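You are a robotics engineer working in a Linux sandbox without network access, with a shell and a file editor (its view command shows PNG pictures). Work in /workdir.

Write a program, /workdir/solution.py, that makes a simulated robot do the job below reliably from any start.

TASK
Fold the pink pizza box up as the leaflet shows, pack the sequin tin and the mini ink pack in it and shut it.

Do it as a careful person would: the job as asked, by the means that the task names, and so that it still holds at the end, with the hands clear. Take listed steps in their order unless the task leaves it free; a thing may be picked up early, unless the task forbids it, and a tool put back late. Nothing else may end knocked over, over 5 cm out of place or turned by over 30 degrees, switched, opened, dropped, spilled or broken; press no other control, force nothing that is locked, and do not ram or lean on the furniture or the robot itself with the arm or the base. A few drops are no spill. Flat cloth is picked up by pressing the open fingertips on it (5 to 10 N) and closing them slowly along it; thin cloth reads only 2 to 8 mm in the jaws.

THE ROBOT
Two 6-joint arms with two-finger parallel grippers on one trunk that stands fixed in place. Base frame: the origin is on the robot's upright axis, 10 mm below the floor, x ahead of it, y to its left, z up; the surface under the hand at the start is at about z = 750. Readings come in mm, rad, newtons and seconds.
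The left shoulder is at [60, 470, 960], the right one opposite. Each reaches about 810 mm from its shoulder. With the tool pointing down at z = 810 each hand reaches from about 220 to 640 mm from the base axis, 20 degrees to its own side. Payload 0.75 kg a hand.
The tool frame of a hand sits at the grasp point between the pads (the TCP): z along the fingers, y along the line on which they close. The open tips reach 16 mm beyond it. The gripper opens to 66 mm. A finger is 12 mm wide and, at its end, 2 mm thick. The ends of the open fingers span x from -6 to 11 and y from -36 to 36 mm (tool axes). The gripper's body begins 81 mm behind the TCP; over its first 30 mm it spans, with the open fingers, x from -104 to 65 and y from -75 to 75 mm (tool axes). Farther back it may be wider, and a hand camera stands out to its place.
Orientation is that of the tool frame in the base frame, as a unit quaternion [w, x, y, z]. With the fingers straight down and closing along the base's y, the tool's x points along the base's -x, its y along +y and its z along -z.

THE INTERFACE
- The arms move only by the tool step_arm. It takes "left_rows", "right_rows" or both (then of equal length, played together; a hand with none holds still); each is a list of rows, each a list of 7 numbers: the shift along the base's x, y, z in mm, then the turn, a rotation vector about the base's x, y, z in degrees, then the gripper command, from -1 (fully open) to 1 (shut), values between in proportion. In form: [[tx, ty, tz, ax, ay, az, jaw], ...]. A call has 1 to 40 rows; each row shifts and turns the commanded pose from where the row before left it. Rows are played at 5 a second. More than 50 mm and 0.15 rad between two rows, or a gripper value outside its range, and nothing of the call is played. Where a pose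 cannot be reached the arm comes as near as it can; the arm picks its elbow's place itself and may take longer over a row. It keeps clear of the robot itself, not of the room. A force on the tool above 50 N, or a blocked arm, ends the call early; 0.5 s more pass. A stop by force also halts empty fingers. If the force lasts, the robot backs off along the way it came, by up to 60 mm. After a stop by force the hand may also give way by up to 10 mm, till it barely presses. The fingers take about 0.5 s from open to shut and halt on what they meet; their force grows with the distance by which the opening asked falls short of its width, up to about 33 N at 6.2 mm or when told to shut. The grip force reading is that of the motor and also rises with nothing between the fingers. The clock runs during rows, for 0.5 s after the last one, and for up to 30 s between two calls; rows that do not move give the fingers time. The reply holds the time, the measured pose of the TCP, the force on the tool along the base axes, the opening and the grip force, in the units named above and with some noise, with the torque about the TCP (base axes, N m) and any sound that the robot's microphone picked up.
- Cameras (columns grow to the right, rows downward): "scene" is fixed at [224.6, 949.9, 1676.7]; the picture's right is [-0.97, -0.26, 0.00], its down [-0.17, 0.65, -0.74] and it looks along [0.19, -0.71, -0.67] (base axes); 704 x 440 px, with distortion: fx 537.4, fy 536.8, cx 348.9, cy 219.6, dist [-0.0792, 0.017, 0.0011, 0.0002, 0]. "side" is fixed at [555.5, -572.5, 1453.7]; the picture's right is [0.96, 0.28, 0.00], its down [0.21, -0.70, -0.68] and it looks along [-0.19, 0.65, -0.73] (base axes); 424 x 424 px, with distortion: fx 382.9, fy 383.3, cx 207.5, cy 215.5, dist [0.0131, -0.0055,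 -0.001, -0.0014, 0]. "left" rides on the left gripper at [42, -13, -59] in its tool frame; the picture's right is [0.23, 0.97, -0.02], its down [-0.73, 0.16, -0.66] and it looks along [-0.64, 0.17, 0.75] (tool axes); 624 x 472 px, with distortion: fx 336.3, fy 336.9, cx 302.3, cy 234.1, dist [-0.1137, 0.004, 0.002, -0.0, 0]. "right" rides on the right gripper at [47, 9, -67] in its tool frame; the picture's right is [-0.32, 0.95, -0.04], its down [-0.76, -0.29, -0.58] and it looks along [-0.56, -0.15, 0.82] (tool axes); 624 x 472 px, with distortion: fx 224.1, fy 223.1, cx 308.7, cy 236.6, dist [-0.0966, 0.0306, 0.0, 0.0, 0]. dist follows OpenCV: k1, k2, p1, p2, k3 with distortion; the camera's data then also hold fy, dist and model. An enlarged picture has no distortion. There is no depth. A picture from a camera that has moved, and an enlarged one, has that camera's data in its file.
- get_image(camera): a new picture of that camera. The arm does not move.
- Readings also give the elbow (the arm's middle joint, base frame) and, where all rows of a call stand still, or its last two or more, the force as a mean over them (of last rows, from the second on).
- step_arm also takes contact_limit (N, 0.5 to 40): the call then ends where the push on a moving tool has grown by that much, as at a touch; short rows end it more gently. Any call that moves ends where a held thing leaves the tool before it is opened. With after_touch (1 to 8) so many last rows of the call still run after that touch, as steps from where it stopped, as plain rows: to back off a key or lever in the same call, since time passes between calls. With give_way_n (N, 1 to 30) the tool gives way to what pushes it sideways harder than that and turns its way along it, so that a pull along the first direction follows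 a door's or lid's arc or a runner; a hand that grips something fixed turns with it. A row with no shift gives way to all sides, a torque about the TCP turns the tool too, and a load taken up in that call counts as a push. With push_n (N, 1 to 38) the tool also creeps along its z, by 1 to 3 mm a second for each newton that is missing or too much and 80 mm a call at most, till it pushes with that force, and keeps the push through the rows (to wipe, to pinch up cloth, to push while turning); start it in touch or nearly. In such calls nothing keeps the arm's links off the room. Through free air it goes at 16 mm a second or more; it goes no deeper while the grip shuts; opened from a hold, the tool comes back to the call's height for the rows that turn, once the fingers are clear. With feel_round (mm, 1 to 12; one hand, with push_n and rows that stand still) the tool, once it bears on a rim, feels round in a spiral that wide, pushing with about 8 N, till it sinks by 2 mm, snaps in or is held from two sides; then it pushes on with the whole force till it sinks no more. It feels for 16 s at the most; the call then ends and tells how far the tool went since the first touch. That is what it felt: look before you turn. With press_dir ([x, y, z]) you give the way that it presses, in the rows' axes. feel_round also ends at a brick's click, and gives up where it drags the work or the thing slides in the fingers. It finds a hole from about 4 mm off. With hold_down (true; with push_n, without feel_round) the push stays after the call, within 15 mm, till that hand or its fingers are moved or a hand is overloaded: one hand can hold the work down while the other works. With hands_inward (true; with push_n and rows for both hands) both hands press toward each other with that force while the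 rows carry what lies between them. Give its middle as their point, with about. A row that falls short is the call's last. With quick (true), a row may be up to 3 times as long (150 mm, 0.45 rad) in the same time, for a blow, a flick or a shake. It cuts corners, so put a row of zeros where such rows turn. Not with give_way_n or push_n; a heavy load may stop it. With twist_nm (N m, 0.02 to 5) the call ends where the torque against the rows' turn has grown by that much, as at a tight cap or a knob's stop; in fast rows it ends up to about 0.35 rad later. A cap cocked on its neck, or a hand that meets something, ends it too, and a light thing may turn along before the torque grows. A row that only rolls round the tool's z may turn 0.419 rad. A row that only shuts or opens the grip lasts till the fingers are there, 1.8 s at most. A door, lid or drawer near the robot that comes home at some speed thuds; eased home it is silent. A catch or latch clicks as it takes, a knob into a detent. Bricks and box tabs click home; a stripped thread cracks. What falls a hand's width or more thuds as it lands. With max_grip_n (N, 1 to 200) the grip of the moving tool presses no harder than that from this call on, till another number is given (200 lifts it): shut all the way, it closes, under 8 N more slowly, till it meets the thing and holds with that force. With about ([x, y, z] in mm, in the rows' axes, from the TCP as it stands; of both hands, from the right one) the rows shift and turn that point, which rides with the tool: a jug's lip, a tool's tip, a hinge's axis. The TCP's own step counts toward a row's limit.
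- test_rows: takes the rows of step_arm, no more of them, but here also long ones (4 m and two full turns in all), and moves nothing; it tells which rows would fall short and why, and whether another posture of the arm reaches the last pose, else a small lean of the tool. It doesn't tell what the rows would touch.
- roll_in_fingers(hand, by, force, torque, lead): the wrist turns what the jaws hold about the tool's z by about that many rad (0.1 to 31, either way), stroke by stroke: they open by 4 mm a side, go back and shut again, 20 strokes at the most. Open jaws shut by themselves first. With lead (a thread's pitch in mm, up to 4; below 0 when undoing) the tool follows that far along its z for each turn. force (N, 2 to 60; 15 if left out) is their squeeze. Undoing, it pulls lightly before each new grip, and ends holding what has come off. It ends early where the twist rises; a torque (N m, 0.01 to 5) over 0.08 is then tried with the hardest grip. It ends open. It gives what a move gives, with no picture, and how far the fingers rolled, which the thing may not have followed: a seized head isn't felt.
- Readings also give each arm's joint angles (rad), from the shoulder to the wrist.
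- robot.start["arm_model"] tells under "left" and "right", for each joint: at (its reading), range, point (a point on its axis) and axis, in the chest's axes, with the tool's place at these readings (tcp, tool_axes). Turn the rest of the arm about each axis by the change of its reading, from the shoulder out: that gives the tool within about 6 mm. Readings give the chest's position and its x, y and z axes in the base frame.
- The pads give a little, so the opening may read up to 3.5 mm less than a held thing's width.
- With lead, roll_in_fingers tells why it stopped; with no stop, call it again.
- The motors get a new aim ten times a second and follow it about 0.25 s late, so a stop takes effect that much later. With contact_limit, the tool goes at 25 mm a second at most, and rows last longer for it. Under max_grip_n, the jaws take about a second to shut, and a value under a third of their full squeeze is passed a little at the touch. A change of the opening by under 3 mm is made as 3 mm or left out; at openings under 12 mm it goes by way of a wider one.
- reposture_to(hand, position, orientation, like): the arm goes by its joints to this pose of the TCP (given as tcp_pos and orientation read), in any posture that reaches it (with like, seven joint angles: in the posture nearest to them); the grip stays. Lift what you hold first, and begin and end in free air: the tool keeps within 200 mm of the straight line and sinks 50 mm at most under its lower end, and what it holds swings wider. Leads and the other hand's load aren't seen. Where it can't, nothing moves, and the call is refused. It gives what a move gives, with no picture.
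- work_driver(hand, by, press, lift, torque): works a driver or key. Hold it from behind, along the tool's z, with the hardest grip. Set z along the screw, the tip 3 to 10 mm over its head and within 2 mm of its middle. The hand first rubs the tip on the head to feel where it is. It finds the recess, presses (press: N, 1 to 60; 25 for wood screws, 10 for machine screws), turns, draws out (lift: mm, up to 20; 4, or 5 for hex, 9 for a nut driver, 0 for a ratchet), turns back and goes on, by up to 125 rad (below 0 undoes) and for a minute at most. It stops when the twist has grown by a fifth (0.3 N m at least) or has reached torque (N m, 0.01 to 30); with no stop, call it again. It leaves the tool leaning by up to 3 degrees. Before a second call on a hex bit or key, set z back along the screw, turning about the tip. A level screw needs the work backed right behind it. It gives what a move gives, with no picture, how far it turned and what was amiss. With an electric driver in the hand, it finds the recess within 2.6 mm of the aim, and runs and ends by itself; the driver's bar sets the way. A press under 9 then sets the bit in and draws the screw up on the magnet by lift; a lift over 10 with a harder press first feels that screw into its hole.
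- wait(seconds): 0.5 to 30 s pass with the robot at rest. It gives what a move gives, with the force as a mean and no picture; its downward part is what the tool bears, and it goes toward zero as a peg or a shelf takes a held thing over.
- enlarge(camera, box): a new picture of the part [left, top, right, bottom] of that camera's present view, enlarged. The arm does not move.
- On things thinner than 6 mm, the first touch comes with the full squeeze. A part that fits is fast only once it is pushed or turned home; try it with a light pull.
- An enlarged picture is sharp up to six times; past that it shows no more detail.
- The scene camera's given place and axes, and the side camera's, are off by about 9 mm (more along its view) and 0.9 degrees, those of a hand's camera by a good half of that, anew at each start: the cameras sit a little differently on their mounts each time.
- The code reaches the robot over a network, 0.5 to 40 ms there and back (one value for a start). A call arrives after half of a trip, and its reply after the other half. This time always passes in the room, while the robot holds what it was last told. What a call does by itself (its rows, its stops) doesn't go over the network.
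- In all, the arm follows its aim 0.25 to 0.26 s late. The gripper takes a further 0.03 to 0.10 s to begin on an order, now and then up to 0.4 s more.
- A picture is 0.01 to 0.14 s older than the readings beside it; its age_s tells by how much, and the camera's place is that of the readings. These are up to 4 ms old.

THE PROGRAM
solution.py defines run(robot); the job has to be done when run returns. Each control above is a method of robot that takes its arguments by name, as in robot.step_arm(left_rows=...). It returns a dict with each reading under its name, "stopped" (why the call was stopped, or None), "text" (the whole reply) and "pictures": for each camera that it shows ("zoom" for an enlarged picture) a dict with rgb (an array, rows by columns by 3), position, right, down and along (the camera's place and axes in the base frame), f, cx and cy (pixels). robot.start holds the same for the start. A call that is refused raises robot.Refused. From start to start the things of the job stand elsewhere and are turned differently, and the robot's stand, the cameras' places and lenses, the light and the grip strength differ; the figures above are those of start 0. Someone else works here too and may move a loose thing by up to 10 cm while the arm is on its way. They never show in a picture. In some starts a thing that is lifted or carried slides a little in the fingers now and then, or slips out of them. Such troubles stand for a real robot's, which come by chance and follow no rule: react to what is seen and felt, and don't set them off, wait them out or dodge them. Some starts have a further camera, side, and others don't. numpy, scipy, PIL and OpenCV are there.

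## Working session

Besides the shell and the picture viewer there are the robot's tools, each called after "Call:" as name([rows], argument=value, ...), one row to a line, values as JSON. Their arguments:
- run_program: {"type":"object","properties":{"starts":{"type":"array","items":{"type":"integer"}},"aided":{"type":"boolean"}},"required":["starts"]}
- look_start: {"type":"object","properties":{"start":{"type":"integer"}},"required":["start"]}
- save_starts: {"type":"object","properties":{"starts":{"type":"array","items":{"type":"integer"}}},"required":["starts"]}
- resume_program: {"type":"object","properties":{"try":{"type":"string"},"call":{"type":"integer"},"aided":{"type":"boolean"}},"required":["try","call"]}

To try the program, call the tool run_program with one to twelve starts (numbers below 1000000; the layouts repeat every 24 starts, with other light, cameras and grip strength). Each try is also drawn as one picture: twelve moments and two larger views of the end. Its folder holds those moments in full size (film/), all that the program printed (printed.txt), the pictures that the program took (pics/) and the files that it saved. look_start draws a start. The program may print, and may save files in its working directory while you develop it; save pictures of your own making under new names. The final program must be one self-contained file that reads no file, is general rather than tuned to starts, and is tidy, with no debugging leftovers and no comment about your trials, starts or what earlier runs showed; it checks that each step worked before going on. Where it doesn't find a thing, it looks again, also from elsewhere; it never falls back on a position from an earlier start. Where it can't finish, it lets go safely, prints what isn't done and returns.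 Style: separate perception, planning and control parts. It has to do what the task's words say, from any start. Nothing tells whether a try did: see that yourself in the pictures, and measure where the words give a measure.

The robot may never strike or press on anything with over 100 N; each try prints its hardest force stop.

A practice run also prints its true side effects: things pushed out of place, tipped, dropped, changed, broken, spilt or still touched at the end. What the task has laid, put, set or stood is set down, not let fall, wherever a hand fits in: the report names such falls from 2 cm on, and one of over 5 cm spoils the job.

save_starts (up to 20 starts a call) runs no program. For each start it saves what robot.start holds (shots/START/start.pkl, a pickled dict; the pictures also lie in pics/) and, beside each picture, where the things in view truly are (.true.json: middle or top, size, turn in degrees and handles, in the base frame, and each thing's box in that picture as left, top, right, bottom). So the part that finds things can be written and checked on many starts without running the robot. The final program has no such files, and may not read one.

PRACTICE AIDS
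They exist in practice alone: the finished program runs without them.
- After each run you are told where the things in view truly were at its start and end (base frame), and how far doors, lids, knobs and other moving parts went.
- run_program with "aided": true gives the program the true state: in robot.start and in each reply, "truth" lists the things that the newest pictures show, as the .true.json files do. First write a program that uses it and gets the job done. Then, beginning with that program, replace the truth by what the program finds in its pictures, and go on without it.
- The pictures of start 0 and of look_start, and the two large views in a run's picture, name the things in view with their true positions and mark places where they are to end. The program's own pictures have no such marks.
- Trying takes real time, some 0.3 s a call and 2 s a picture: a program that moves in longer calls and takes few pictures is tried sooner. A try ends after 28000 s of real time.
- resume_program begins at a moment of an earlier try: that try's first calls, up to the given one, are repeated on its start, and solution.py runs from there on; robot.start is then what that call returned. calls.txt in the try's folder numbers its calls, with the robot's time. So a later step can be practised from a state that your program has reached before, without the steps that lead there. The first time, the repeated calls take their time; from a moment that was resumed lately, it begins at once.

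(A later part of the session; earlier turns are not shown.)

```bash
cd /workdir; cat src/d_planning.py
```

```text
from b_perception import *
from c_control import *
# ======================================================================================
# Planning: the hands' ways, from the box as it was last seen
# ======================================================================================

TOP = CARD / 2
GRIP_DEPTH, ARM_GIVE = 11, 7
LEAST_FOR_FORK = 14
TIPPING_SLIDE = 24
PRYING_STANCE = -2.4, -1
AJAR = np.linspace(57, 76, 8)
SLOTS = {TIN: 29, INK_PACK: -35}
SETTING_LEANS = 0, 10, 16, 22, 28, 33
SURVEY = {LEFT: [(-150, 35, -150, 330), (180, 0, 0, 220), (-90, 0, 0, 180), (-90, 20, 180, 110),
                 (-90, 25, -90, 130), (-90, 20, 0, 110), (0, 0, 0, 170), (90, 0, 0, 130), (90, 25, 90, 170)],
          RIGHT: [(150, 35, 150, 330), (170, 15, -120, 220), (90, 20, 180, 130), (90, 30, -90, 140),
                  (90, 15, 0, 130), (60, 0, 0, 220), (-10, 15, -120, 180), (45, 22, -135, 200), (115, 27, -75, 220)]}
SURVEY_AIMS = [(380, 170), (380, 300), (380, 20)]
BOX_SEARCH = [(-95, 12, -80, 270), (-150, 30, -150, 330), (0, 0, 0, 260)]
ITEM_SEARCH = [(-40, 15, -120, 160, 150), (120, 8, -140, 170, 150), (150, 35, 150, 330, 600), (30, 0, 0, 280, 600)]
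PARKED = {LEFT: shift(330, 480, 1020) @ attitude(-45), RIGHT: shift(330, -260, 990) @ attitude(90, 15, -105)}


def viewpoint(arm, seat, target, turned, height):
    """A pose of this attitude, `height` over the target, from which the hand's camera sees it."""
    camera = turned @ seat
    place = target - camera[:3, 3] + camera[:3, 2] * (height + camera[2, 3]) / camera[2, 2]
    place[:2] = np.clip(place[:2], (290, -430), (450, 600))
    outward = (place - SHOULDER[arm.hand]) * [1, 1, 0]
    place += unit(outward) * max(0, 330 - np.linalg.norm(outward))
    for _ in range(50):
        q = arm.solve(shift(*place) @ turned)
        if q is not None and q[2] > 0.7:
            break
        place -= 10 * unit(outward)
    return shift(*place) @ turned


class Springback:
    """A crease keeps a share of its bend beyond the first few degrees. The share is learnt from the folds made."""

    ELASTIC = 10

    def __init__(self):
        self.share = 0.64

    def rest(self, peak):
        return self.share * (peak - self.ELASTIC)

    def peak(self, rest):
        return self.ELASTIC + rest / self.share

    def learn(self, peak, rest):
        if 0.45 * peak < rest < 0.9 * peak:
            self.share += 0.7 * (rest / (peak - self.ELASTIC) - self.share)


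class Straddle:
    """Poses of a hand whose jaws close across a crease, one finger inside it and one outside."""

    def __init__(self, box, name, flip, along=0):
        outline = apply(PANELS[name].unhinge, PANELS[name].corners)
        self.length, self.flip, self.ground = outline[:, 0].max(), flip, box['z']
        self.hinge = box.hinge(name) @ shift(y=outline[outline[:, 0] > self.length - 1, 1].mean() + along)

    def at(self, x, z, tilt=0, beside=0, skew=0):
        """The point `beside` the hand's middle (outward) is at x, z.

        The wrist tilts inward by `tilt` and leans along the crease by `skew`.
        """
        return (self.hinge @ shift(x, 0, z) @ turn(Y, -tilt) @ shift(x=-beside)
                @ turn(X, skew) @ attitude(-90 * self.flip))


def plan_prying(hand, angle, start_tilt, foot, push=24, squeeze=4.8, inward=2, tilt=42):
    """One fingertip holds the card down, `foot` beyond a flap's crease; the other lifts the flap by its edge."""
    held = hand.length * cos(angle) - foot
    gap = held + 4

    def way(x, z, tilt, width, jaw=None, push=0, **pace):
        return Way(hand.at(x, z, tilt, -width / 2), jaw, push, -hand.flip * width / 2, **pace)

    touch, press = ([way(foot, TOP, start_tilt, gap, push=force, speed=3) for force in forces]
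                    for forces in ((0, 7, 7), (push, push)))
    pinch = [way(foot - inward, TOP, start_tilt, held, held - squeeze, push)] * 4
    lift = [way(foot - inward, TOP + 3 * sin(t), t, held, push=push - max(0, t - 15) / 6)
            for t in (*np.arange(start_tilt, 0.1, 0.3), 0.5, 1.4, 3, *np.linspace(5, tilt, 16))]
    leave = [way(foot - 2, 6, tilt, held), way(foot - 3, 8, tilt, held, gap + 6),
             way(foot - 3, 10, 0.6 * tilt, gap, spin=4), way(foot - 3, 14, 0.45 * tilt, gap, speed=4)]
    return [way(foot, 7, start_tilt, gap, gap)], touch, press + pinch, lift, leave, [way(foot, 50, 0, gap, speed=12)]


class Fork:
    """The jaws close on the two faces of a half-raised flap, which turns it in line with the fingers."""

    def __init__(self, hand, angle, lean):
        self.hand = hand
        height = hand.at(hand.length * cos(angle), hand.length * sin(angle))[2, 3] - hand.ground
        self.depth = depth = min(24, (height - 1) / cos(lean))
        touch = depth * np.tan(np.radians(90 + lean - angle)) + CARD
        gap = min(OPEN, touch + 24)
        self.ready = [Way(self.holding(angle, lean, gap, 8) @ shift(z=-depth - 8), gap)]
        self.ways = [Way(self.holding(angle, lean, gap, 8), speed=6)]
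        for width in np.arange(gap - 3.3, 12, -3.3):
            slack = max(0, width - touch)
            turned = 90 + lean - np.degrees(np.arctan2(width - slack - CARD, depth))
            self.ways += [Way(self.holding(turned, lean, width, 8 * slack / (gap - touch)), width, speed=8)]
        self.ways += [Way(self.holding(90 + lean, lean), SHUT, speed=8)] * 3

    def holding(self, angle, tilt, width=0, out=0):
        edge = self.hand.length * np.array([cos(angle), sin(angle)]) + (out, 0)
        return self.hand.at(*edge, tilt, width / 2) @ shift(z=self.depth)


def plan_wall_fold(hand, angle, lean, peak, rest):
    fork = Fork(hand, angle, lean)
    bend = [Way(shift(z=1) @ fork.holding(a, a - 90)) for a in np.linspace(90 + lean, peak, 14)]
    back = [Way(shift(z=1) @ fork.holding(a, a - 90)) for a in np.linspace(peak, rest, 11)]
    return fork.ready, fork.ways + bend, back + plan_leaving(back[-1].T, fork.depth)


def plan_raising(box, flip, peak=65, lean=-35, end_lean=-38):
    """Takes the front flap by its end and draws the front wall up by it."""
    fork = Fork(Straddle(box, 'inner wall', flip), box['inner wall'], lean)
    held = inv(box.but({'inner wall': 90 + lean}).placed['inner wall']) @ fork.ways[-1].T

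    def way(front, slope):
        bent = box.but({'front wall': front, 'inner wall': slope - front})
        return Way(bent.placed['inner wall'] @ held, speed=5)

    lift = [way(peak * t, 90 + lean + (end_lean - lean) * t * t) for t in np.linspace(0, 1, 12)]
    back = [way(peak * (1 - 0.45 * t), 90 + end_lean + (lean - end_lean) * t) for t in np.linspace(0, 1, 6)]
    return fork.ready, fork.ways + lift, back + plan_leaving(back[-1].T, fork.depth)


def on_edge(box, name, point, depth, skew=0, flip=1):
    """The hand on the two faces of a panel, `depth` past a point (flat x, y) of its edge.

    Without skew the fingers point at the panel's crease; skew turns them in the panel's plane.
    """
    flat = shift(*point) @ pose(PANELS[name].hinge[:3, :3]) @ turn(Z, skew)
    return box.placed[name] @ flat @ turn(Y, 90) @ attitude(90 * flip) @ shift(z=depth)


def plan_taking(T, depth, gap=26, grip=SHUT):
    return [Way(T @ shift(z=-depth - 12), gap)], [Way(T, speed=10)] + [Way(T, grip)] * 4


def plan_leaving(T, depth, gap=26):
    return [Way(T, gap)] * 3 + [Way(T @ shift(z=-depth - 15), speed=12)]


def slide_between(box, goal, steps=8):
    """The motions that take the box, step by step, to its goal."""
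    start, end = (apply(b.frame, 50 * Y) for b in (box, goal))
    return np.array([shift(*start + t * (end - start)) @ turn(Z, t * wrap(goal['yaw'] - box['yaw'])) @ shift(*-start)
                     for t in np.linspace(0, 1, steps)])


def plan_carry(box, goal, side, skew, flip, lift=5):
    """Takes the box by a side wall to its goal."""
    start = on_edge(box, side + ' side', (SIDES[side] * (HALF_WIDTH + WALL), 20), 26, skew, flip)
    path = slide_between(box, goal) @ start
    ready, take = plan_taking(start, 26)
    carry = [Way(shift(z=lift) @ T, speed=12, spin=4) for T in path]
    return ready, take + carry + [Way(path[-1], speed=6)] + plan_leaving(path[-1], 26)


def plan_drag(box, goal, y, turned, push=14):
    """Slides the flat card to its goal under two fingertips."""
    ready, press = plan_pressing(box, 0, y, turned, OPEN, push)
    path = slide_between(box, goal) @ press[0].T
    path[1:, :3, 3] += ARM_GIVE * unit(difference(path[0], path[-1])[0])
    return ready, press + [Way(T, push=push, speed=8, spin=3) for T in path] + [Way(shift(z=30) @ path[-1], speed=10)]


def plans_to_shove(box, goal, push=8):
    """Pushes the flat card ahead of two fingertips that slide on the table, if one of its edges faces the right way."""
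    slide = slide_between(box, goal.but({'yaw': box['yaw']}))
    heading = unit(box.frame[:3, :3].T @ slide[-1, :3, 3])
    for outward, reach, half_length in ((X, 133, 65), (-X, 133, 65), (-Y, 171, 40), (Y, 283, 26)):
        if -heading @ outward > cos(18):
            behind = 50 * Y + heading * (reach - 50 * outward[1]) / (heading @ outward)
            spot = np.where(outward == 0, np.clip(behind, -half_length, half_length), (reach + 6) * outward)
            for lean, yaw in product((0, 15, 30, -15), bearing(outward) + np.array([0, 180])):
                start, end = (box.frame @ shift(*point) @ attitude(yaw, lean, bearing(heading))
                              for point in (spot + 10 * outward, spot + 3 * heading))
                yield [Way(shift(z=9) @ start, OPEN)], [Way(start, speed=3), *[Way(start, push=push)] * 2,
                                                        *(Way(T, push=push, speed=6) for T in slide @ end),
                                                        Way(shift(z=30) @ slide[-1] @ end, speed=10)]


def plans_to_move(box, goal):
    walls = [side for side in ('right', 'left') if box[side + ' side'] > 65]
    yield from (plan_carry(box, goal, side, skew, flip) for skew, side, flip in product((0, 20, -20), walls, (1, -1)))
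    yield from (plan_drag(box, goal, y, attitude(yaw, lean, yaw))
                for y, lean, yaw in product((50, 150), (0, 20, -20), (-90, 90, 0, 180)) if len(walls) < 2)


def plan_pressing(box, x, y, turned, gap, push):
    """Two fingertips hold the flat card down."""
    T = box.frame @ shift(x, y, TOP + 6 * abs(turned[2, 0])) @ turned
    return [Way(shift(z=9) @ T, gap)], [Way(T, speed=3)] + [Way(T, push=push)] * 2


def plan_ear(box, name, peak, rest, flip):
    """Takes an ear by its faces from above and turns it about its crease."""
    side, end, _ = name.split()
    s, e = SIDES[side], 1 if end == 'back' else -1
    upright = box.but({side + ' side': max(box[side + ' side'], 84)})

    def holding(angle):
        return on_edge(upright.but({name: angle}), name, (s * 131.7, e * 98), 22, -90 * s * e, flip)

    fold = [Way(holding(a), spin=8) for a in np.linspace(box[name], peak, 19)]
    back = [Way(holding(a), spin=8) for a in np.linspace(peak, rest, 8)]
    return (*plan_taking(fold[0].T, 22), fold, back + plan_leaving(back[-1].T, 22))


def plan_rolling(box, skew):
    """One finger pushes the front flap up and rolls it over; then the jaws clamp the doubled wall.

    Halfway over, the finger holds the wall back, for a wall that is dragged inward swings the ears under the flap.
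    A flap that is well bent already no longer takes the wall upright, so the other finger then backs the wall.
    """
    hand = Straddle(box, 'front wall', -1, -25)
    bent = np.clip(box['wall top'] + box['inner wall'] - 10, 0, 120)
    behind, most_lean, aside = (25, 42, (22, 0, 0)) if bent < 50 else (3, 58, (34, 0, 18))

    def way(x, z, lean, width, **more):
        return Way(hand.at(x, z, -lean, -width / 2, skew * max(0, 1 - (lean / 45) ** 2)), width, **more)

    def on_flap(angle, wall=90, behind=behind, speed=4):
        lever = np.interp(angle, (20, 45, 90, 125, 156), (34, 37, 33.5, 34, 46))
        crease = box.but({'front wall': wall, 'wall top': 0.2 * angle}).hinge('inner wall')
        x, _, z = apply(inv(hand.hinge) @ crease @ turn(Y, -0.8 * angle), (lever, 0, -TOP))
        lean = min(np.interp(angle, (50, 90, 140), (42, 22, 0)) + 90 - wall, most_lean)
        return way(x, z, lean, min(OPEN, (behind - x * sin(wall) + z * cos(wall)) / sin(lean + wall)),
                   push=3 * max(0, sin(angle + wall - 90)), speed=speed)

    sweep = [on_flap(bent, wall, speed=6) for wall in np.linspace(box['front wall'], 89, 7)]
    ready = Way(shift(*hand.hinge[:3, :3] @ aside) @ sweep[0].T, sweep[0].jaw)
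    roll = [on_flap(max(a, bent), np.interp(a, (50, 96, 112, 140), (90, 81.5, 81.5, 90))) for a in range(20, 158, 8)]
    narrow = [on_flap(156, 90, gap) for gap in range(behind - 6, 4, -6)]
    clamp = [way(-12, 13, 0, 18), *[Way(way(-5.6, 13, 0, 6.4).T, 4.5)] * 4]
    leave = [Way(clamp[0].T, 24)] * 3 + [Way(shift(z=60) @ clamp[0].T, speed=12)]
    return [ready], sweep, roll + narrow, clamp, leave


def plan_latching(box, aside=0):
    """The edge of the shut fingertips lies across the doubled front wall and presses on it, harder and harder."""
    def over(y, z):
        return box.frame @ shift(62, y - 62.5, z) @ attitude(-70, 38, 37)

    press = [Way(over(aside, 57), push=force, speed=3) for force in (0, 10, 20, 25, 30, 35, 35, 39, 39, 43, 43, 47)]
    return [Way(over(80, 80), SHUT)], [Way(over(0, 70), speed=15)], press, [Way(over(0, 70)), Way(over(80, 85))]


def plan_steadying(box, side, y, skew, flip, angle=90.5, push=6, depth=26):
    """Holds a side wall upright, and the box down by it."""
    name = side + ' side'
    start, end = (on_edge(b, name, (SIDES[side] * (HALF_WIDTH + WALL), y), depth, skew * SIDES[side], flip)
                  for b in (box, box.but({name: angle})))
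    ready, take = plan_taking(start, depth)
    return ready, take + [Way(end, speed=3), Way(end, push=push)], plan_leaving(end, depth)


def tipped(box, angle):
    """The motion that tips the tray over its back edge."""
    edge = box.frame @ shift(y=HALF_LENGTH)
    return edge @ turn(X, -angle) @ inv(edge)


def plan_tipping(box, yaw, peak=90, depth=30):
    """Takes the tray by its front wall and tips it up against the back wall, which lies on the table.

    A hard grip would squeeze the tabs out of their slots, and so would the jolt of a back edge that lifts and drops.
    So the grip is light, and the hand bears down, turns a little ahead of the tray and slides it toward the lid.
    """
    def holding(angle, slid, lead=0):
        return (shift(*slid * TIPPING_SLIDE * box.frame[:3, 1]) @ tipped(box, angle) @ box.frame
                @ shift(0, 2.4 - HALF_LENGTH, WALL - depth) @ turn(X, -lead) @ attitude(yaw))

    angles = np.linspace(0, peak, 19)
    tip = [Way(holding(a, min(1, a / 60), np.interp(a, (0, 20, 45, peak), (1, 6, 6, 0))),
               push=np.interp(a, (15, 32, 60, 80), (3, 10, 11, 5))) for a in angles]
    back = [Way(holding(a, 1)) for a in angles[::-1]]
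    return (*plan_taking(holding(0, 0), depth, grip=5.2), tip, back + plan_leaving(back[-1].T, depth))
< truncated lines 290-329 >
...0, 81), (90, 62), (180, 81), (270, 60))]


def lies_in(thing, box):
    x, y, z = apply(inv(box.frame), thing.top)
    return abs(x) < HALF_WIDTH - 18 and abs(y) < HALF_LENGTH - 20 and z < thing.size[2] + 8


def plan_setting_down(box, size, x, yaw, lean):
    end = box.frame @ shift(x, 4, TOP + size[2] - GRIP_DEPTH) @ attitude(yaw, lean, yaw)
    high = shift(z=WALL + 10) @ end
    return ([Way(high, size[1])], [Way(shift(z=10) @ end, speed=10), Way(end, push=1, speed=3)],
            [Way(end, min(OPEN, size[1] + 8))] * 4 + [Way(high, speed=10)])


def plan_fetching(thing, box, high, spin, rise):
    """Takes a thing, turns it by `spin` on a low way to the tray, and lifts it over the front wall."""
    start = pose((turn(Z, -spin) @ high)[:3, :3], thing.top - GRIP_DEPTH * Z)
    outside, inside = (shift(*rise * Z - before * box.frame[:3, 1]) @ high for before in (135, 22))
    path = np.linspace(start[:3, 3], outside[:3, 3], 12)
    beside_tray = min(wall.beside(path).min() for wall in tray_walls(box)) < 28
    path[:, 2] = outside[2, 3] if beside_tray else start[2, 3] + 25
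    carry = [Way(pose((turn(Z, a) @ start)[:3, :3], point), speed=15)
             for a, point in zip(np.linspace(0, spin, 12), path)]
    return ([Way(shift(z=35) @ start, min(OPEN, thing.size[1] + 15))], [Way(start, speed=6)], carry,
            [Way(outside, speed=12), Way(inside, speed=15), Way(high, speed=12)])


def plan_closing(box, flip):
    """One finger pushes the lid up and over; the other comes to stand behind the back wall.

    A lid that is bent already is pushed close to its crease till the back wall is upright.
    """
    hand = Straddle(box, 'back wall', flip)
    wall, lid = box['back wall'], box['lid']
    bent = lid > 25
    first, near = (12, 12) if bent else (np.clip((62 - WALL * sin(wall)) / sin(max(wall + lid, 5)), 52, 98), 52)

    def way(wall, lid, lever=52, lean=None, off=TOP):
        x, _, z = apply(inv(hand.hinge) @ box.but({'back wall': wall, 'lid': lid}).placed['lid'],
                        (0, HALF_LENGTH + WALL + lever, -off))
        if lean is None:
            lean = np.degrees(np.arccos(max(cos(60), (2 - x) / 65)))
        width = np.clip((2 - x) / cos(lean), 22, OPEN) if bent else np.interp(wall, (60, 90), (30, OPEN))
        return Way(hand.at(x, z, -lean, -width / 2), width, speed=5)

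    ready = way(wall, lid, first, 66, 12)
    up = [way(a, lid, lever, lean) for a, lever, lean in np.linspace((wall, first, 66), (90, near, 60), 8)]
    over = [way(90, a, lever) for a, lever in np.linspace((lid, near), (AJAR[0], 52), 13)]
    home = [way(90, a) for a in np.linspace(AJAR[-1], 90, 5)] + [Way(way(90, 94).T, push=6)] * 2
    return ([Way(ready.T @ shift(z=-80), ready.jaw)], [ready] + up + over, [way(90, a) for a in AJAR], home,
            [way(90, 86), Way(way(90, 86).T @ shift(z=-50))])


def plan_tucking(box, bend=111, lever=30):
    """The fingertips push the lid's flap in and follow it down to the front wall.

    They bend it no more than they must, for it is the flap's spring that keeps the lid shut.
    """
    def way(lid, flap, off=0):
        crease = box.but({'back wall': 90, 'lid': lid}).hinge('lid flap')
        point = apply(crease @ turn(Y, -flap), (min(lever, crease[2, 3] - box['z'] - WALL - 10), 0, -TOP - 2 - off))
        return Way(pose((box.frame @ attitude(90, 55, -90))[:3, :3], point), 50, speed=5)

    ready = way(AJAR[0], box['lid flap'], 24)
    push = [way(AJAR[0], a) for a in (*np.linspace(box['lid flap'], bend, 10), bend)]
    down = [way(a, np.interp(a, (71, AJAR[-1]), (bend, 104))) for a in AJAR]
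    return [Way(ready.T @ shift(z=-50), 50), ready], push, down, [Way(down[-1].T @ shift(z=-40), speed=12)]


# ---- The steps of each stage: a hand, and the plans that it may choose from, the most liked first. ----

def straddles(box, name):
    return sorted((Straddle(box, name, flip) for flip in (1, -1)), key=lambda hand: -hand.at(0, 0)[1, 0])


def board_step(board, box):
    """The fingertips keep the board from sliding, at its far end, where they do not clamp the card under it.

    They are aimed a little above it; their push brings them down.
    """
    grid = [(x, y, 1) for x in np.linspace(-1, 1, 5) for y in np.linspace(-1, 1, 5)]
    spots = sorted(apply(board.frame, grid * np.r_[board.size / 2 - 25, 7]), key=lambda spot: spot @ box.frame[:3, 1])
    poses = (shift(*spot) @ attitude(yaw, 12, -130) for spot in spots for yaw in (90, 0))
    forces = 0, 5, 10, 15, 17, 17
    return RIGHT, [([Way(shift(z=9) @ T, 30)], [Way(T, push=force, speed=3) for force in forces]) for T in poses]


def prying_step(box, name, stance=PRYING_STANCE):
    return LEFT, [plan_prying(hand, box[name], *stance) for hand in straddles(box, name)]


def wall_step(box, name, angle, peak, rest):
    leans = {max(angle - 90, min(angle - slope, -10)) for slope in (48, 44)}
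    return LEFT, [plan_wall_fold(hand, angle, lean, peak, rest)
                  for lean in sorted(leans) for hand in straddles(box, name)]


def wall_peak(angle, card):
    return min(card.peak(88), 137) if angle > 36 else 100


def side_wall_steps(box, name, card):
    """What is left to do: prying the wall off the table, bending it upright, and bending it past that."""
    angle, steps = box[name], []
    if angle < LEAST_FOR_FORK:
        steps.append(prying_step(box, name))
        angle = card.rest(44)
    for _ in range(1 + (angle <= 36)):
        peak = wall_peak(angle, card)
        steps.append(wall_step(box, name, angle, peak, card.rest(peak)))
        angle = max(card.rest(peak), 45)
    return steps


def holding_step(box):
    return RIGHT, [plan_pressing(box, 25, -160, attitude(*turned), 4, 13)
                   for turned in ((-30, 44, -90), (-15, 40, -95))]


def ear_step(box, name, peak, rest):
    return LEFT, [plan_ear(box, name, peak, rest, flip) for flip in (1, -1)]


def raising_steps(box):
    return [(LEFT, [plan_pressing(box, 0, 15, attitude(yaw, 38, 90), 4, 14) for yaw in (90, 45, 0)]),
            (RIGHT, [plan_raising(box, flip) for flip in (1, -1)])]


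def rolling_steps(box):
    return [(LEFT, [plan_steadying(box, 'right', 28, 30, flip) for flip in (1, -1)]),
            (RIGHT, [plan_rolling(box, skew) for skew in (24, 30)]), (LEFT, [plan_latching(box)])]


def tipping_step(box):
    return LEFT, [plan_tipping(box, yaw) for yaw in (0, 180)]


def pinning_step(box):
    return RIGHT, [plan_pinning(box)]


def wing_step(box, side, peak, rest):
    return LEFT, [plan_wing(box, side, peak, rest, flip * SIDES[side]) for flip in (1, -1)]


def flap_step(box, peak, rest):
    return LEFT, [plan_flap(box, peak, rest, flip) for flip in (-1, 1)]


def setting_step(box, size, x, leans=SETTING_LEANS):
    return RIGHT, [plan_setting_down(box, size, x, yaw + flip, lean * cos(flip))
                   for lean in leans for yaw in (-90, -100, -110) for flip in (0, 180)]


def closing_steps(box):
    return [(RIGHT, [plan_pinning(box) + plan_tucking(box)]), (LEFT, [plan_closing(box, flip) for flip in (1, -1)])]


def displaced(plan, motion, wider=0):
    return [[Way(motion @ way.T, way.jaw and min(OPEN, way.jaw + wider), way.push, way.at, way.speed, way.spin)
             for way in part] for part in plan]


def remoteness(places, x, y, yaw):
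    return np.linalg.norm(np.c_[places[:, :2] - (x, y), 3 * wrap(places[:, 2] - yaw)], axis=1)


class Workspace:
    """Judges plans by their margin in mm: to the joints' limits, the robot's platform and what is on the table."""

    ENOUGH, AMPLE = 5, 18

    def __init__(self, arms, table):
        self.arms, self.table = arms, table
        self.things, self.packed = {}, []
        self.slippery = False

    def move_packed(self, motion):
        for item in self.packed:
            thing = self.things[item]
            self.things[item] = Block(motion @ thing.frame, thing.size, thing.rounding)

    def free(self, points, blocks=None):
        if blocks is None:
            blocks = [block for item, block in self.things.items() if item not in self.packed]
        return np.minimum.reduce([self.table.distance(points), *(block.distance(points) for block in blocks)])

    def under_board(self, box):
        return self.table.board.distance(place_points(box, EDGE_PANEL, EDGE_POINT)).min() < -2

    def hand_margins(self, hand, plan, motions=np.eye(4)[None], blocks=None):
        ways = [way for part in plan for way in part]
        jaws = np.array(list(accumulate((way.jaw for way in ways), lambda a, b: a if b is None else b)))
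        T = motions[:, None] @ np.array([shift(z=60) @ ways[0].T] + [way.T for way in ways])
        q = self.arms[hand].joints_at(T)
        stretch = np.linalg.norm(T[..., :3, 3] - HAND_LENGTH * T[..., :3, 2] - SHOULDER[hand], axis=-1).max(1)
        leeway = np.concatenate([q - JOINT_LOW, JOINT_HIGH - q, q[..., 4:5] - LEAST_WRIST_BEND], -1)
        joints = np.minimum(120 * leeway.min((1, 2)), FULL_STRETCH - stretch)
        joints[(joints < 1) | (np.abs(np.diff(q, axis=1)).max((1, 2)) > 2)] = -99
        some = np.linspace(0, len(ways) - 1, min(len(ways), 24)).astype(int)
        T, outline = T[:, some + 1], np.array([hand_outline(jaw) for jaw in jaws[some]])
        points = outline @ T[..., :3, :3].swapaxes(2, 3) + T[..., None, :3, 3]
        platform = np.minimum(np.maximum(points[..., 0] - PLATFORM_FRONT, points[..., 2] - PLATFORM_TOP),
                              np.linalg.norm((points - SHOULDER[hand])[..., :2], axis=-1) - ARM_FOOT_RADIUS)
        on_table = np.where(points[..., 2] < self.table.z + 3, self.table.inward(points) + 5, np.inf)
        return np.minimum(joints, np.minimum.reduce([self.free(points, blocks), platform, on_table]).min((1, 2)))

    def box_margins(self, box, motions):
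        """The card is to be clear of other things, with its base and lid well on the table.

        Once the tray is made, the lid has to be free to rise past the robot's platform.
        """
        def moved(points):
            return points @ motions[:, :3, :3].swapaxes(1, 2) + motions[:, None, :3, 3]

        points = moved(np.r_[place_points(box, EDGE_PANEL[::5], EDGE_POINT[::5]), box.corners('left lid wing')])
        borne = self.table.inward(moved(apply(box.frame, [(0, 0, 0), (0, 180, 0)]))) - (45, 15)
        slack = np.inf if box['front wall'] < 80 else 8 if box['back wall'] > 22 else 0
        overhead = points[..., 0] - PLATFORM_FRONT + slack
        return np.minimum(np.minimum(self.free(points), overhead).min(1), borne.min(1))

    def choose(self, hand, plans, blocks=None):
        """The first plan with enough margin, else the one with most; and that margin."""
        best = None, -np.inf
        for plan in plans:
            margin = self.hand_margins(hand, plan, blocks=blocks)[0]
            best = max(best, (plan, margin), key=lambda choice: choice[1])
            if margin > self.ENOUGH:
                break
        return best

    def margins(self, box, steps, motions, floor=-25):
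        margins = np.minimum(self.box_margins(box, motions), self.AMPLE)
        for hand, plans in steps:
            left = margins > floor
            best = np.max([self.hand_margins(hand, plan, motions[left]) for plan in plans], 0)
            margins[left] = np.minimum(margins[left], best)
        return margins

    def rate_places(self, box, steps):
        """Places (x, y, yaw) for the box with their margins for these steps, and their merits given the way there.

        Flat card turns under the fingertips only a little, and only on a long way.
        """
        flat = max(box['left side'], box['right side']) < 65
        yaws = wrap(box['yaw'] + np.array([0, -10, 10])) if flat else range(-36, 37, 8)
        places = np.array([(x, y, yaw) for x in range(290, 500, 12) for y in range(20, 400, 20) for yaw in yaws])
        way = remoteness(places, box['x'], box['y'], box['yaw'] * flat)
        turning = np.abs(wrap(places[:, 2] - box['yaw']))
        cost = 0.06 * way + 1.5 * turning if flat else 0.01 * way
        places, cost = (values[way > 10 * turning * flat] for values in (places, cost))
        motions = np.array([shift(x, y, box['z']) @ turn(Z, yaw) for x, y, yaw in places]) @ inv(box.frame)
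        margins = np.concatenate([self.margins(box, steps, some) for some in np.array_split(motions, 8)])
        return places, margins, margins - cost

    def plan_room(self, box, steps, enough):
        """A better place for the box to do these steps at and a plan to move it there, or None if it may stay."""
        now = self.margins(box, steps, np.eye(4)[None])[0]
        if now > enough:
            return None
        places, margins, merits = self.rate_places(box, steps)
        order = np.argsort(remoteness(places, *places[merits.argmax()]) - 8 * np.maximum(merits, -30))
        worth = (margins > now + 4) & (remoteness(places, box['x'], box['y'], box['yaw']) > 7)
        shove = self.slippery and max(box['left side'], box['right side']) < LEAST_FOR_FORK
        for plans, place in product([plans_to_shove, plans_to_move][not shove:], places[order[worth[order]][:200]]):
            goal = box.but(zip(('x', 'y', 'yaw'), place))
            on_way = self.box_margins(box, slide_between(box, goal))
            if on_way.min() > min(0, on_way[0], on_way[-1]) - 10:
                plan, margin = self.choose(LEFT, plans(box, goal))
                if margin > 0:
                    return goal, plan
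        return None

    def rate_packing(self, item, box):
        """The best plans to fetch an item and to set it down, after their margin. A high way in is preferred."""
        thing, others = self.things[item], [block for other, block in self.things.items() if other is not item]
        best = -13, None, None
        for (rise, cost), setting in product(((14, 0), (7, 3), (0, 7)), setting_step(box, thing.size, SLOTS[item])[1]):
            high = setting[0][0].T
            limit = min(self.hand_margins(RIGHT, setting, blocks=others + tray_walls(box))[0], self.ENOUGH)
            least_spin = wrap(bearing(high[:3, 1]) - 90 - thing.yaw, 180)
            spins = least_spin + np.arange(-360, 361, 15 if thing.rounding else 180)
            if limit - cost > best[0]:
                plans = (plan_fetching(thing, box, high, spin, rise) for spin in sorted(spins, key=abs))
                fetching, margin = self.choose(RIGHT, plans, others)
                best = max(best, (min(margin, limit) - cost, fetching, setting), key=lambda choice: choice[0])
        self.last = best[0], best[1] and best[1][3][0].T[2, 3] - best[1][3][-1].T[2, 3]
        return best

    def can_pack(self, box):
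        return all(self.rate_packing(item, box)[0] > -8 for item in self.things if item not in self.packed)

    def plan_packing(self, item, box):
        best = self.rate_packing(item, box)
        if best[1] is None:
            raise Trouble(f'the {item.name} is out of reach')
        return best[1:]
```

```bash
cd /workdir; cat src/c_control.py; cat dev/final.sh; cat dev/x.sh; cat dev/hooks.py | head -120
```

```text
from a_geometry import *
# ======================================================================================
# Control
# ======================================================================================

OPEN, SHUT = 66, 0
PUSH_STEP = 8.5
JOINT_STIFFNESS = np.array([150, 210, 220, 50, 60, 20.])


class Trouble(Exception):
    """A step could not be done as planned."""


class Way:
    """A waypoint: the hand's pose, its opening, and a downward push at `at` along the tool's y."""

    def __init__(self, T, jaw=None, push=0, at=0, speed=25, spin=6):
        self.T, self.jaw, self.push, self.at, self.speed, self.spin = T, jaw, push, at, speed, spin


class Arm:
    """Turns true poses into rows that make up for the arm's zero errors, sag and friction."""

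    def __init__(self, hand):
        self.hand = hand
        self.zero_error, self.footing = np.zeros(6), np.eye(4)
        self.jaw, self.push = OPEN, 0
        self.trim, self.behind = np.zeros((2, 6))
        self.command = self.aim = self.heading = self.torque = None

    def restart(self, command, joints):
        self.command, self.aim, self.push = command, joints, 0
        self.heading, self.torque, self.trim, self.behind = np.zeros((4, 6))

    def pose_at(self, joints):
        return self.footing @ forward(self.hand, joints + self.zero_error)

    @property
    def target(self):
        return self.pose_at(self.aim)

    def joints_at(self, T):
        """The joint readings at which the hand truly has these poses."""
        return inverse(self.hand, inv(self.footing) @ T) - self.zero_error

    def solve(self, T):
        q = self.joints_at(T)
        return q if np.all((q > JOINT_LOW) & (q < JOINT_HIGH)) else None

    def above(self, T, height):
        """The pose raised to this height, and drawn in as far as the arm's reach needs."""
        raised = shift(z=max(0, height - T[2, 3])) @ T
        inward = unit((SHOULDER[self.hand] - T[:3, 3]) * [1, 1, 0])
        poses = (shift(*inward * way) @ raised for way in range(0, 100, 5))
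        return next((T for T in poses if self.solve(T) is not None), raised)

    def command_before(self, rows):
        T = self.command
        for row in rows[::-1]:
            T = pose(exp(-np.radians(row[3:6])) @ T[:3, :3], T[:3, 3] - row[:3])
        return T

    def rows_to_joints(self, q, push=0, at=0):
        T, points, axes = arm_chain(self.hand, q)
        torque = np.cross(axes, apply(T, at * Y) - points) @ (-push * Z) / 1000
        change = q - self.aim + self.behind + (torque - self.torque) / JOINT_STIFFNESS
        self.heading = np.clip(self.heading + change / np.radians(0.06), -1, 1)
        self.aim, self.torque, self.push = q, torque, push
        g = gravity_torques(self.hand, q)
        friction = np.radians([0.18, 0.41 + 0.115 * abs(g[1] - torque[1]), 0.5, 0.17, 0.28, 0.19])
        sag = np.radians([0, 0.17 + 0.18 * g[1], 0.42, 0.8 * g[3], 0.4 * g[4] - 0.06, 0])
        lead = self.trim - sag + friction * self.heading + torque / JOINT_STIFFNESS
        command = forward(self.hand, q + lead) @ inv(TCP_TO_TIP)
        step, rotation = difference(self.command, command)
        self.command = command
        n = int(max(np.linalg.norm(step) / 49, np.linalg.norm(rotation) / 0.148)) + 1
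        return [[*map(float, np.r_[step, np.degrees(rotation)] / n), float(1 - 2 * self.jaw / OPEN)]] * n

    def rows_along(self, ways):
        """Rows for straight moves through the waypoints, in which the push changes gently."""
        here, push, plan = self.target, self.push, []
        for way in ways:
            step, rotation = difference(here, way.T)
            n = int(max(np.linalg.norm(step) / way.speed, np.degrees(np.linalg.norm(rotation)) / way.spin,
                        abs(way.push - push) / PUSH_STEP)) + 1
            for t in np.arange(1, n + 1) / n:
                q = self.solve(pose(exp(rotation * t) @ here[:3, :3], here[:3, 3] + step * t))
                if q is None or np.abs(q - (plan[-1][0] if plan else self.aim)).max() > 1:
                    raise Trouble(f'the {self.hand} arm cannot reach {np.round(way.T[:3, 3])}')
                push += np.clip(way.push - push, -PUSH_STEP, PUSH_STEP)
                plan.append((q, push, way))
            here = way.T
        rows = []
        for q, push, way in plan:
            self.jaw = self.jaw if way.jaw is None else way.jaw
            rows += self.rows_to_joints(q, push, way.at)
        return rows

    def rows_swinging(self, T):
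        """Rows for a straight move in free air in which the wrist's joints turn evenly."""
        start, end, here = self.aim, self.solve(T), self.target
        if end is None:
            raise Trouble(f'the {self.hand} arm cannot reach {np.round(T[:3, 3])}')
        step = T[:3, 3] - here[:3, 3]
        n = int(max(np.linalg.norm(step) / 28, np.abs(end - start).max() / 0.12)) + 1
        rows = []
        for t in np.arange(1, n + 1) / n:
            even = start + (end - start) * t
            q = self.solve(pose(self.pose_at(even)[:3, :3], here[:3, 3] + step * t))
            rows += self.rows_to_joints(even if q is None or np.abs(q - even).max() > 0.6 else q)
        return rows


def padded(rows):
    """The hands' rows at equal length: the hand that is done first holds still."""
    count = max(map(len, rows.values()))
    return {hand: r + [[0.] * 6 + r[-1][6:]] * (count - len(r)) for hand, r in rows.items()}


class Rig:
    """The robot's two arms."""

    def __init__(self, robot):
        self.robot, self.reply = robot, robot.start
        self.arms = {hand: Arm(hand) for hand in SHOULDER}
        self.clicks = 0
        for hand in SHOULDER:
            self.restart(hand)

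    def joints(self, hand):
        return read_joints(self.reply, hand)

    def where(self, hand):
        return self.arms[hand].pose_at(self.joints(hand))

    def target(self, hand):
        return self.arms[hand].target

    def miss(self, hand):
        """How far the hand is from its target."""
        return difference(self.target(hand), self.where(hand))[0]

    def width(self, hand):
        return self.reply[hand + '_grip_width']

    def squeeze(self, hand):
        return self.reply[hand + '_grip_force']

    def adopt(self, calibration):
        for hand, arm in self.arms.items():
            arm.zero_error, arm.footing = calibration.zero_error(hand), calibration.footing(hand)

    def order(self, hand, T):
        """Gives the arm an absolute command, from which rows can be reckoned."""
        x, y, z, w = Rotation.from_matrix(T[:3, :3]).as_quat().tolist()
        try:
            self.reply = self.robot.reposture_to(hand=hand, position=T[:3, 3].tolist(), orientation=[w, x, y, z],
                                                 like=self.reply[hand + '_joint angles'])
        except self.robot.Refused as refusal:
            self.restart(hand)
            raise Trouble(refusal)

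    def restart(self, hand):
        self.arms[hand].restart(read_tcp(self.reply, hand), self.joints(hand))

    def anchor(self, hand):
        T = shift(z=15) @ read_tcp(self.reply, hand)
        with suppress(Trouble):
            self.order(hand, T)
            self.arms[hand].restart(T, self.joints(hand))

    def play(self, rows, carrying=False, **options):
        """Plays rows of one or both hands. A stop resets the commands of both; an idle hand gets its own back.

        Card that is being folded may lose touch with a finger, which stops the call. The rows then go on.
        """
        rows, done = padded(rows), 0
        while done < max(map(len, rows.values())):
            call = {hand + '_rows': r[done:done + 40] for hand, r in rows.items()}
            self.reply = self.robot.step_arm(**call, **options)
            self.clicks += str(self.reply.get('heard')).count('click')
            fault = self.reply['stopped'] or next((key for key in self.reply if 'out of reach' in key), None)
            lost = fault and not carrying and re.search(r'row (\d+).*left the tool', fault)
            done += int(lost.group(1)) if lost else 40
            if fault: print('FAULT', TAP.n, fault[:90])
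            for hand, arm in self.arms.items() if fault else ():
                if lost or hand not in rows:
                    self.order(hand, arm.command_before(rows.get(hand, [])[done:]))
                else:
                    self.restart(hand)
            if fault and not lost:
                raise Trouble(fault)

    def move(self, hand, *ways, **options):
        self.play({hand: self.arms[hand].rows_along(ways)}, **options)

    def hover(self, hand, T, height, jaw):
        """Goes up to at least this height and over to above the pose."""
        arm = self.arms[hand]
        if arm.target[2, 3] < height - 1:
            self.move(hand, Way(arm.above(arm.target, height)))
        arm.jaw = jaw
        self.play({hand: arm.rows_swinging(arm.above(T, height))})

    def descend(self, hand, T):
        drop = self.target(hand)[2, 3] - T[2, 3]
        if drop > 0.5:
            self.move(hand, *(Way(shift(z=min(z, drop)) @ T) for z in (50, 12)), Way(T, speed=6))

    def travel(self, hand, T, height, jaw):
        self.hover(hand, T, height, jaw)
        self.descend(hand, T)

    def grip(self, hand, jaw, **options):
        self.arms[hand].jaw = jaw
        self.play({hand: [[0.] * 6 + [float(1 - 2 * jaw / OPEN)]] * 2}, **options)

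    def pause(self, hand):
        self.grip(hand, self.arms[hand].jaw)

    def let_go(self, hand):
        """After a stop: opens, and backs out along the fingers and upward."""
        arm = self.arms[hand]
        with suppress(Trouble):
            self.move(hand, Way(shift(z=2) @ arm.target))
        with suppress(Trouble):
            self.grip(hand, min(OPEN, max(arm.jaw, self.width(hand) + 18)), max_grip_n=200)
        with suppress(Trouble):
            self.move(hand, Way(arm.above(arm.target @ shift(z=-40), arm.target[2, 3] + 60), speed=10))

    def wait(self, seconds):
        self.reply = self.robot.wait(seconds=seconds)

    def trim(self, hand):
        """In free air: learns by how much the joints miss their aim. A command that has gone astray is renewed."""
        arm = self.arms[hand]
        if np.linalg.norm(self.miss(hand)) > 9:
            print('ASTRAY', TAP.n, self.miss(hand))
            self.order(hand, arm.command)
        arm.trim = np.clip(arm.trim + 0.8 * (arm.aim - self.joints(hand)), -0.01, 0.01)

    def follow(self, ways, force=6):
        """The hands pass their waypoints in step, and make up for the give of the arms up to about this force."""
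        limit = force * np.array([0.6, 0.6, 0.4, 0.2, 0.2, 0.03]) / JOINT_STIFFNESS
        arms = [self.arms[hand] for hand in ways]
        for step in zip(*ways.values()):
            self.play({arm.hand: arm.rows_along([way]) for arm, way in zip(arms, step)})
            for arm in arms:
                arm.behind = arm.aim - self.joints(arm.hand)
                arm.trim = np.clip(arm.trim + 0.6 * arm.behind, -limit, limit)
        for arm in arms:
            arm.behind = np.zeros(6)

    def relax(self, *hands):
        for hand in hands:
            self.arms[hand].trim = np.zeros(6)
#!/bin/sh
# builds the final solution.py (to $1 if given)
cd /workdir; python3 - "${1:-solution.py}" <<'PY'
import glob,re,sys
parts=[]
for f in sorted(glob.glob('src/?_*.py')):
    L=[l for l in open(f) if not re.match(r"from [a-z]_[a-z]* import|\s*show\(|\s*print\(TAP|\s*print\('   seen|\s*if fault: print|\s*print\('ASTRAY|\s*self\.last =",l)]
    parts.append(''.join(L).strip('\n'))
open(sys.argv[1],'w').write('\n\n\n'.join(parts)+'\n')
PY
#!/bin/sh
# usage: x.sh < experiment   (builds a dev solution.py)
cd /workdir; (cat src/?_*.py | grep -v '^from [a-z]_[a-z]* import'; cat dev/hooks.py dev/lib.py; cat) > solution.py

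# ---------------- dev hooks (never part of the final program)
import pickle, glob, time, sys, traceback, builtins
np.set_printoptions(precision=1, suppress=True, linewidth=220)
RESUME = None; STOP = 99; FIX = False; LOUD = False
def print(*a):
    with open('dev.txt', 'a') as f: builtins.print(*a, file=f)
    if LOUD: builtins.print(*a)
def f0(a): return ' '.join('%.0f' % x for x in np.ravel(a))
def f1(a): return ' '.join('%.1f' % x for x in np.ravel(a))
def ab(n): return ''.join(w[0] for w in n.split()).upper()
class Tap:
    def __init__(s, robot):
        s._r = robot; s.start = robot.start; s.Refused = robot.Refused; s.log = [('start', {}, robot.start)]; s.n0 = 0; s.T = {}; s.upd(robot.start); s.notes = []
    def upd(s, r):
        for t in r.get('truth', []): s.T[t['name'].replace('pink pizza box ', '')] = t
    @property
    def n(s): return s.n0 + len(s.log) - 1
    def __getattr__(s, n):
        def f(**k):
            r = getattr(s._r, n)(**k); s.log.append((n, k, r)); s.upd(r)
            for key in r:
                if not key.startswith(('left_', 'right_', 'chest', 'time', 'text', 'stopped', 'truth', 'pictures', 'taken', 'stops')) and 'allow a turn' not in key and n != 'enlarge': print(s.n, key, r[key])
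            return r
        return f
TAP = None
def true_box(z):
    b = TAP.T['pink pizza box']
    return Box({'x': b['centre'][0], 'y': b['centre'][1], 'z': z, 'yaw': b['yaw'], **{n: TAP.T[n]['now'] for n in HINGES if n in TAP.T}})
LAST = {}
def truth_line():
    if 'pink pizza box' not in TAP.T: return ''
    b = TAP.T['pink pizza box']; new = {n: TAP.T[n]['now'] for n in HINGES if n in TAP.T and abs(TAP.T[n]['now'] - LAST.get(n, 0)) > 2.5}; LAST.update(new)
    return 'B ' + f0([*b['centre'][:2], b['yaw']]) + (' t%d' % b['tilt'] if b['tilt'] else '') + ' ' + ' '.join(f"{ab(n)}{a:.0f}" for n, a in new.items())
def show(rig, h, tag='', B=np.eye(4)):
    M, C = rig.where(h), rig.target(h)
    print(TAP.n, tag, 'e', f0(B[:3, :3].T @ (M[:3, 3] - C[:3, 3])), 'F%.0f' % np.linalg.norm(rig.reply[h + '_force']), 'w%.1f/%.0f' % (rig.width(h), rig.squeeze(h)), truth_line())
class _P(pickle.Pickler):
    def persistent_id(s, o):
        for n in ('TAP', 'TIN', 'INK_PACK'):
            if o is globals()[n]: return n
        if isinstance(o, type) and globals().get(o.__name__) is o and o.__module__ == __name__: return o.__name__
class _U(pickle.Unpickler):
    def persistent_load(s, p): return globals()[p]
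def save(state, tag=''):
    for v in state[0].eyes.wide.values(): v.logs = v.pink = v.light = v.robot = v.rgb = None
    with open(f'state{TAP.n}.pkl', 'wb') as f: _P(f).dump((state, TAP.T))
    print('[%d %s]' % (TAP.n, tag))
def load():
    global RESUME
    if isinstance(RESUME, list): RESUME = min(RESUME, key=lambda r: abs(TAP.start['time'] - float([l for l in open(f'/workdir/runs/{r[0]}/calls.txt') if l.startswith(f'{r[1]} ')][0].split()[1])))
    state, T = _U(open(glob.glob(f'/workdir/runs/{RESUME[0]}/state{RESUME[1]}.pkl')[0], 'rb')).load()
    TAP.n0 = RESUME[1]; TAP.T = {**T, **TAP.T}
    return state
def run(robot):
    global TAP
    TAP = Tap(robot)
    try: main(TAP)
    except Exception: print(traceback.format_exc()); builtins.print(traceback.format_exc()[-200:])
    finally: pickle.dump(TAP.log, open('log.pkl', 'wb')); _P(open('notes.pkl', 'wb')).dump(TAP.notes)
```

```bash
cd /workdir; sed -n 286,332p src/d_planning.py; cat dev/lib.py; grep -n "swept\|rolled\|clamped\|latched\|Trying\|FAULT\|press \|^\[" runs/076_start107/dev.txt | sed -n 1,80p
```

```text
    tip = [Way(holding(a, min(1, a / 60), np.interp(a, (0, 20, 45, peak), (1, 6, 6, 0))),
               push=np.interp(a, (15, 32, 60, 80), (3, 10, 11, 5))) for a in angles]
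    back = [Way(holding(a, 1)) for a in angles[::-1]]
    return (*plan_taking(holding(0, 0), depth, grip=5.2), tip, back + plan_leaving(back[-1].T, depth))


def plan_pinning(box, push=16):
    """Both fingers, lying low, hold the tray down by the top of its front wall."""
    T = box.frame @ shift(0, 17 - HALF_LENGTH, WALL + 6) @ attitude(90, 55, -90)
    before = Way(shift(*box.frame[:3, :3] @ (0, -60, 18)) @ T, 50, speed=12)
    pin = [Way(shift(z=9) @ T, speed=12), Way(T, speed=3)] + [Way(T, push=push)] * 2
    return [before], pin, [Way(shift(z=5) @ T), before]


def plan_wing(box, side, peak, rest, flip, skew=70, depth=18):
    """Takes a wing by its front corner, the fingers nearly along its crease, and turns it."""
    name, s = side + ' lid wing', SIDES[side]

    def holding(angle):
        return on_edge(box.but({name: angle}), name, (s * 116, 219), depth, s * skew, flip)

    fold = [Way(holding(a), spin=8) for a in np.linspace(box[name] + 15, peak, 21)]
    back = [Way(holding(a)) for a in np.linspace(peak, rest + 10, 24)]
    start = pose(fold[0].T[:3, :3], holding(box[name])[:3, 3])
    return (*plan_taking(start, depth, 30), fold, back + plan_leaving(back[-1].T, depth, 34))


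def plan_flap(box, peak, rest, flip, low=15, depth=24):
    """Takes the lid's flap by its end, tips the box back by it, and bends it against the table."""
    slope = box['back wall'] + box['lid']

    def holding(angle, share):
        T = on_edge(box.but({'lid flap': angle}), 'lid flap', (0, 282.7), depth, 0, flip)
        return tipped(box, share * (slope - low)) @ T

    first = box['lid flap']
    fold = [Way(holding(first + t * (peak - first), t)) for t in np.linspace(0, 1, 16)]
    back = [Way(holding(rest + t * (peak - rest), t)) for t in np.linspace(1, 0, 10)]
    return (*plan_taking(fold[0].T, depth), fold, back + plan_leaving(back[-1].T, depth))


def tray_walls(box):
    return [Block(box.frame @ turn(Z, yaw) @ shift(inner + 12, 0, WALL), (24, 170))
            for yaw, inner in ((0, 81), (90, 62), (180, 81), (270, 60))]


def lies_in(thing, box):
def truth_mapped(job):
    t = true_box(job.box['z']); T = job.fix @ t.frame
    return t.but({'x': T[0, 3], 'y': T[1, 3], 'yaw': bearing(T[:3, 0])})
_look, _find, _room = Job.look, Job.find_items, Workspace.plan_room
def dev_look(job):
    before, expected, n0, t0 = job.box, dict(job.expected), len(TAP.log), time.process_time()
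    try: _look(job)
    except Trouble as e: print('LOOKFAIL', e)
    if 'pink pizza box' not in TAP.T: return
    t = truth_mapped(job); d = {k: wrap(job.box[k] - t[k]) for k in ('x', 'y', 'yaw', *HINGES)}
    TAP.notes.append(('look', n0, len(TAP.log), before.values, expected, set(job.loose), t.values, job.eyes.calibration.errors, job.eyes.pink_levels))
    if t['wall top'] > 75: d['wall top'] = d['inner wall'] = 0
    if t['lid'] > 85: d.update(dict.fromkeys(hanging_on(['lid'])[1:], 0))
    bad = max(abs(d['x']), abs(d['y'])) > 5 or max(abs(d[n]) for n in HINGES) > 12
    print(TAP.n, ' look q%.2f %.0fs' % (job.fit, time.process_time() - t0), truth_line(), '| err', ' '.join('%s%+.0f' % (ab(k) if k in HINGES else k, v) for k, v in d.items() if abs(v) > (4 if k in HINGES else 2)), 'BAD' * bool(bad))
    if bad and FIX: job.box = t
def dev_find(job, items, near):
    _find(job, items, near)
    if not hasattr(job, 'fix') and 'pink pizza box' in TAP.T: job.fix = shift(*(job.box.frame[:3, 3] - TAP.T['pink pizza box']['centre']))
    for it in items:
        b, t = job.space.things[it], TAP.T.get(it.name)
        if t: print(TAP.n, ' item', ab(it.name), np.round(it.last, 2).tolist(), 'err', f1(b.top - job.fix[:3, 3] - [*t['centre'][:2], t['foot_top_z'][1]]), 'w%.1f' % (b.size[1] - t['size'][1]), 'in box', f0(apply(inv(job.box.frame), b.top)))
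def dev_room(space, box, steps, enough):
    m = _room(space, box, steps, enough)
    if m: print('  move to', f0([m[0][k] for k in ('x', 'y', 'yaw')]))
    else:
        ms = [space.box_margins(box, np.eye(4)[None])[0]] + [space.choose(*st)[1] for st in steps]
        if min(ms) < 5: print('  margins', f0(ms))
    return m
Job.look, Job.find_items, Workspace.plan_room = dev_look, dev_find, dev_room
def snap(job, cam='scene', r=90, at=(0, 0, 30)):
    job.eyes.close_up(cam, apply(job.box.frame, [at]), r)
STAGES = ['survey', 'fold_side_walls', 'fold_ears', 'raise_front_wall', 'roll_inner_wall', 'fold_back_wall', 'fold_lid', 'pack TIN', 'pack INK_PACK', 'shut']
def after(job, i): pass
def main(robot):
    job, first = load() if RESUME else (Job(robot), 0)
    for i in range(first, min(len(STAGES), STOP + 1)):
        name, *args = STAGES[i].split()
        try: getattr(job, name)(*[globals()[a] for a in args])
        except Trouble as e:
            print('FAILED', name, e); builtins.print('FAILED', name, e); return
        after(job, i); save((job, i + 1), STAGES[i] + ' done')
    builtins.print('DONE')
3:[73 survey done]
67:[447 fold_side_walls done]
78:[527 fold_ears done]
90:FAULT 585 stopped in row 3 (left hand): the held thing left the tool; the commanded pose is now the 
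95:[618 raise_front_wall done]
98:642 swept e -1 0 -1 F7 w34.4/0 B 375 142 11 FW80 WT5 IW25 RS90
99:663 rolled e 3 10 38 F42 w38.5/21 B 376 142 11 FW92 WT10 IW88 LS85 LFE103 RFE146
100:665 clamped e 8 10 43 F16 w23.3/23 B 376 142 11 
102:686 swept e 0 -1 -2 F14 w65.1/0 B 377 140 10 FW77 IW63 RS91
103:707 rolled e 2 7 24 F29 w38.1/18 B 377 140 10 FW86 WT2 IW121 LS92 LFE97
104:709 clamped e 5 6 23 F5 w7.0/12 B 377 146 11 FW91 WT39 IW133 LFE90
106:730 swept e 1 -6 -9 F14 w41.4/1 B 378 118 12 FW82 WT18 IW85 LS86 LFE117 RS92
107:748 rolled e 1 0 2 F19 w23.7/1 B 378 118 12 FW90 WT27 IW128 LFE90
108:750 clamped e 2 1 2 F7 w5.9/7 B 378 119 12 WT54 IW125
109:757 press 0 e -2 0 -3 F4 w0.0/18 B 378 119 12 
110:758 press 10 e -2 1 -3 F14 w0.0/18 B 378 119 12 
111:759 press 20 e -1 -0 -3 F28 w0.0/18 B 378 119 12 WT71 IW110 LS89
112:760 press 25 e -1 1 -4 F29 w0.0/18 B 377 119 13 WT84 IW96
114:761 press 30 e -1 1 -5 F45 w0.0/18 B 377 119 13 WT92 IW88
116:773 latched? 88 91 89
117:[773 roll_inner_wall done]
118:FAULT 779 stopped in row 32 (left hand): the force on the tool passed its limit at 50 N (the reading
119:Trying again: stopped in row 32 (left hand): the force on the tool passed its limit at 50 N (the readings are from after the stop); the commanded pose is now the measured one
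121:791 latched? 84 43 72
125:820 swept e -1 -2 -4 F15 w38.1/0 B 364 118 4 FW81 WT47 IW76 RS92
126:838 rolled e -0 2 3 F16 w22.9/0 B 364 118 4 FW89 WT62 IW96
127:840 clamped e 1 2 2 F5 w5.9/7 B 364 118 4 WT69 IW111
128:847 press 0 e -1 1 -3 F17 w0.0/18 B 363 118 4 
129:848 press 10 e -1 1 -3 F13 w0.0/18 B 363 118 4 
131:849 press 20 e -1 2 -5 F28 w0.0/18 B 363 117 5 WT88 IW93
133:861 latched? 88 91 89
134:FAULT 867 stopped in row 32 (left hand): the force on the tool passed its limit at 50 N (the reading
135:Trying again: stopped in row 32 (left hand): the force on the tool passed its limit at 50 N (the readings are from after the stop); the commanded pose is now the measured one
137:879 latched? 85 41 72
139:896 swept e -3 1 -5 F13 w40.7/0 B 361 127 3 FW81 WT48 IW66 RS91
140:914 rolled e -0 1 2 F20 w25.2/0 B 361 127 3 FW89 WT61 IW101
141:916 clamped e 1 3 1 F18 w5.9/7 B 361 126 3 WT71 IW109
142:924 press 0 e -0 1 -1 F4 w0.0/18 B 361 126 3 
143:925 press 10 e -1 2 -5 F19 w0.0/18 B 361 125 4 WT85 IW95
145:926 press 20 e -1 3 -5 F24 w0.0/18 B 361 125 4 WT89 IW92
147:939 latched? 87 92 89
150:956 latched? 86 92 90
151:[956 fold_back_wall done]
162:[1051 fold_lid done]
174:[1113 pack TIN done]
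184:[1160 pack INK_PACK done]
191:[1212 shut done]
```

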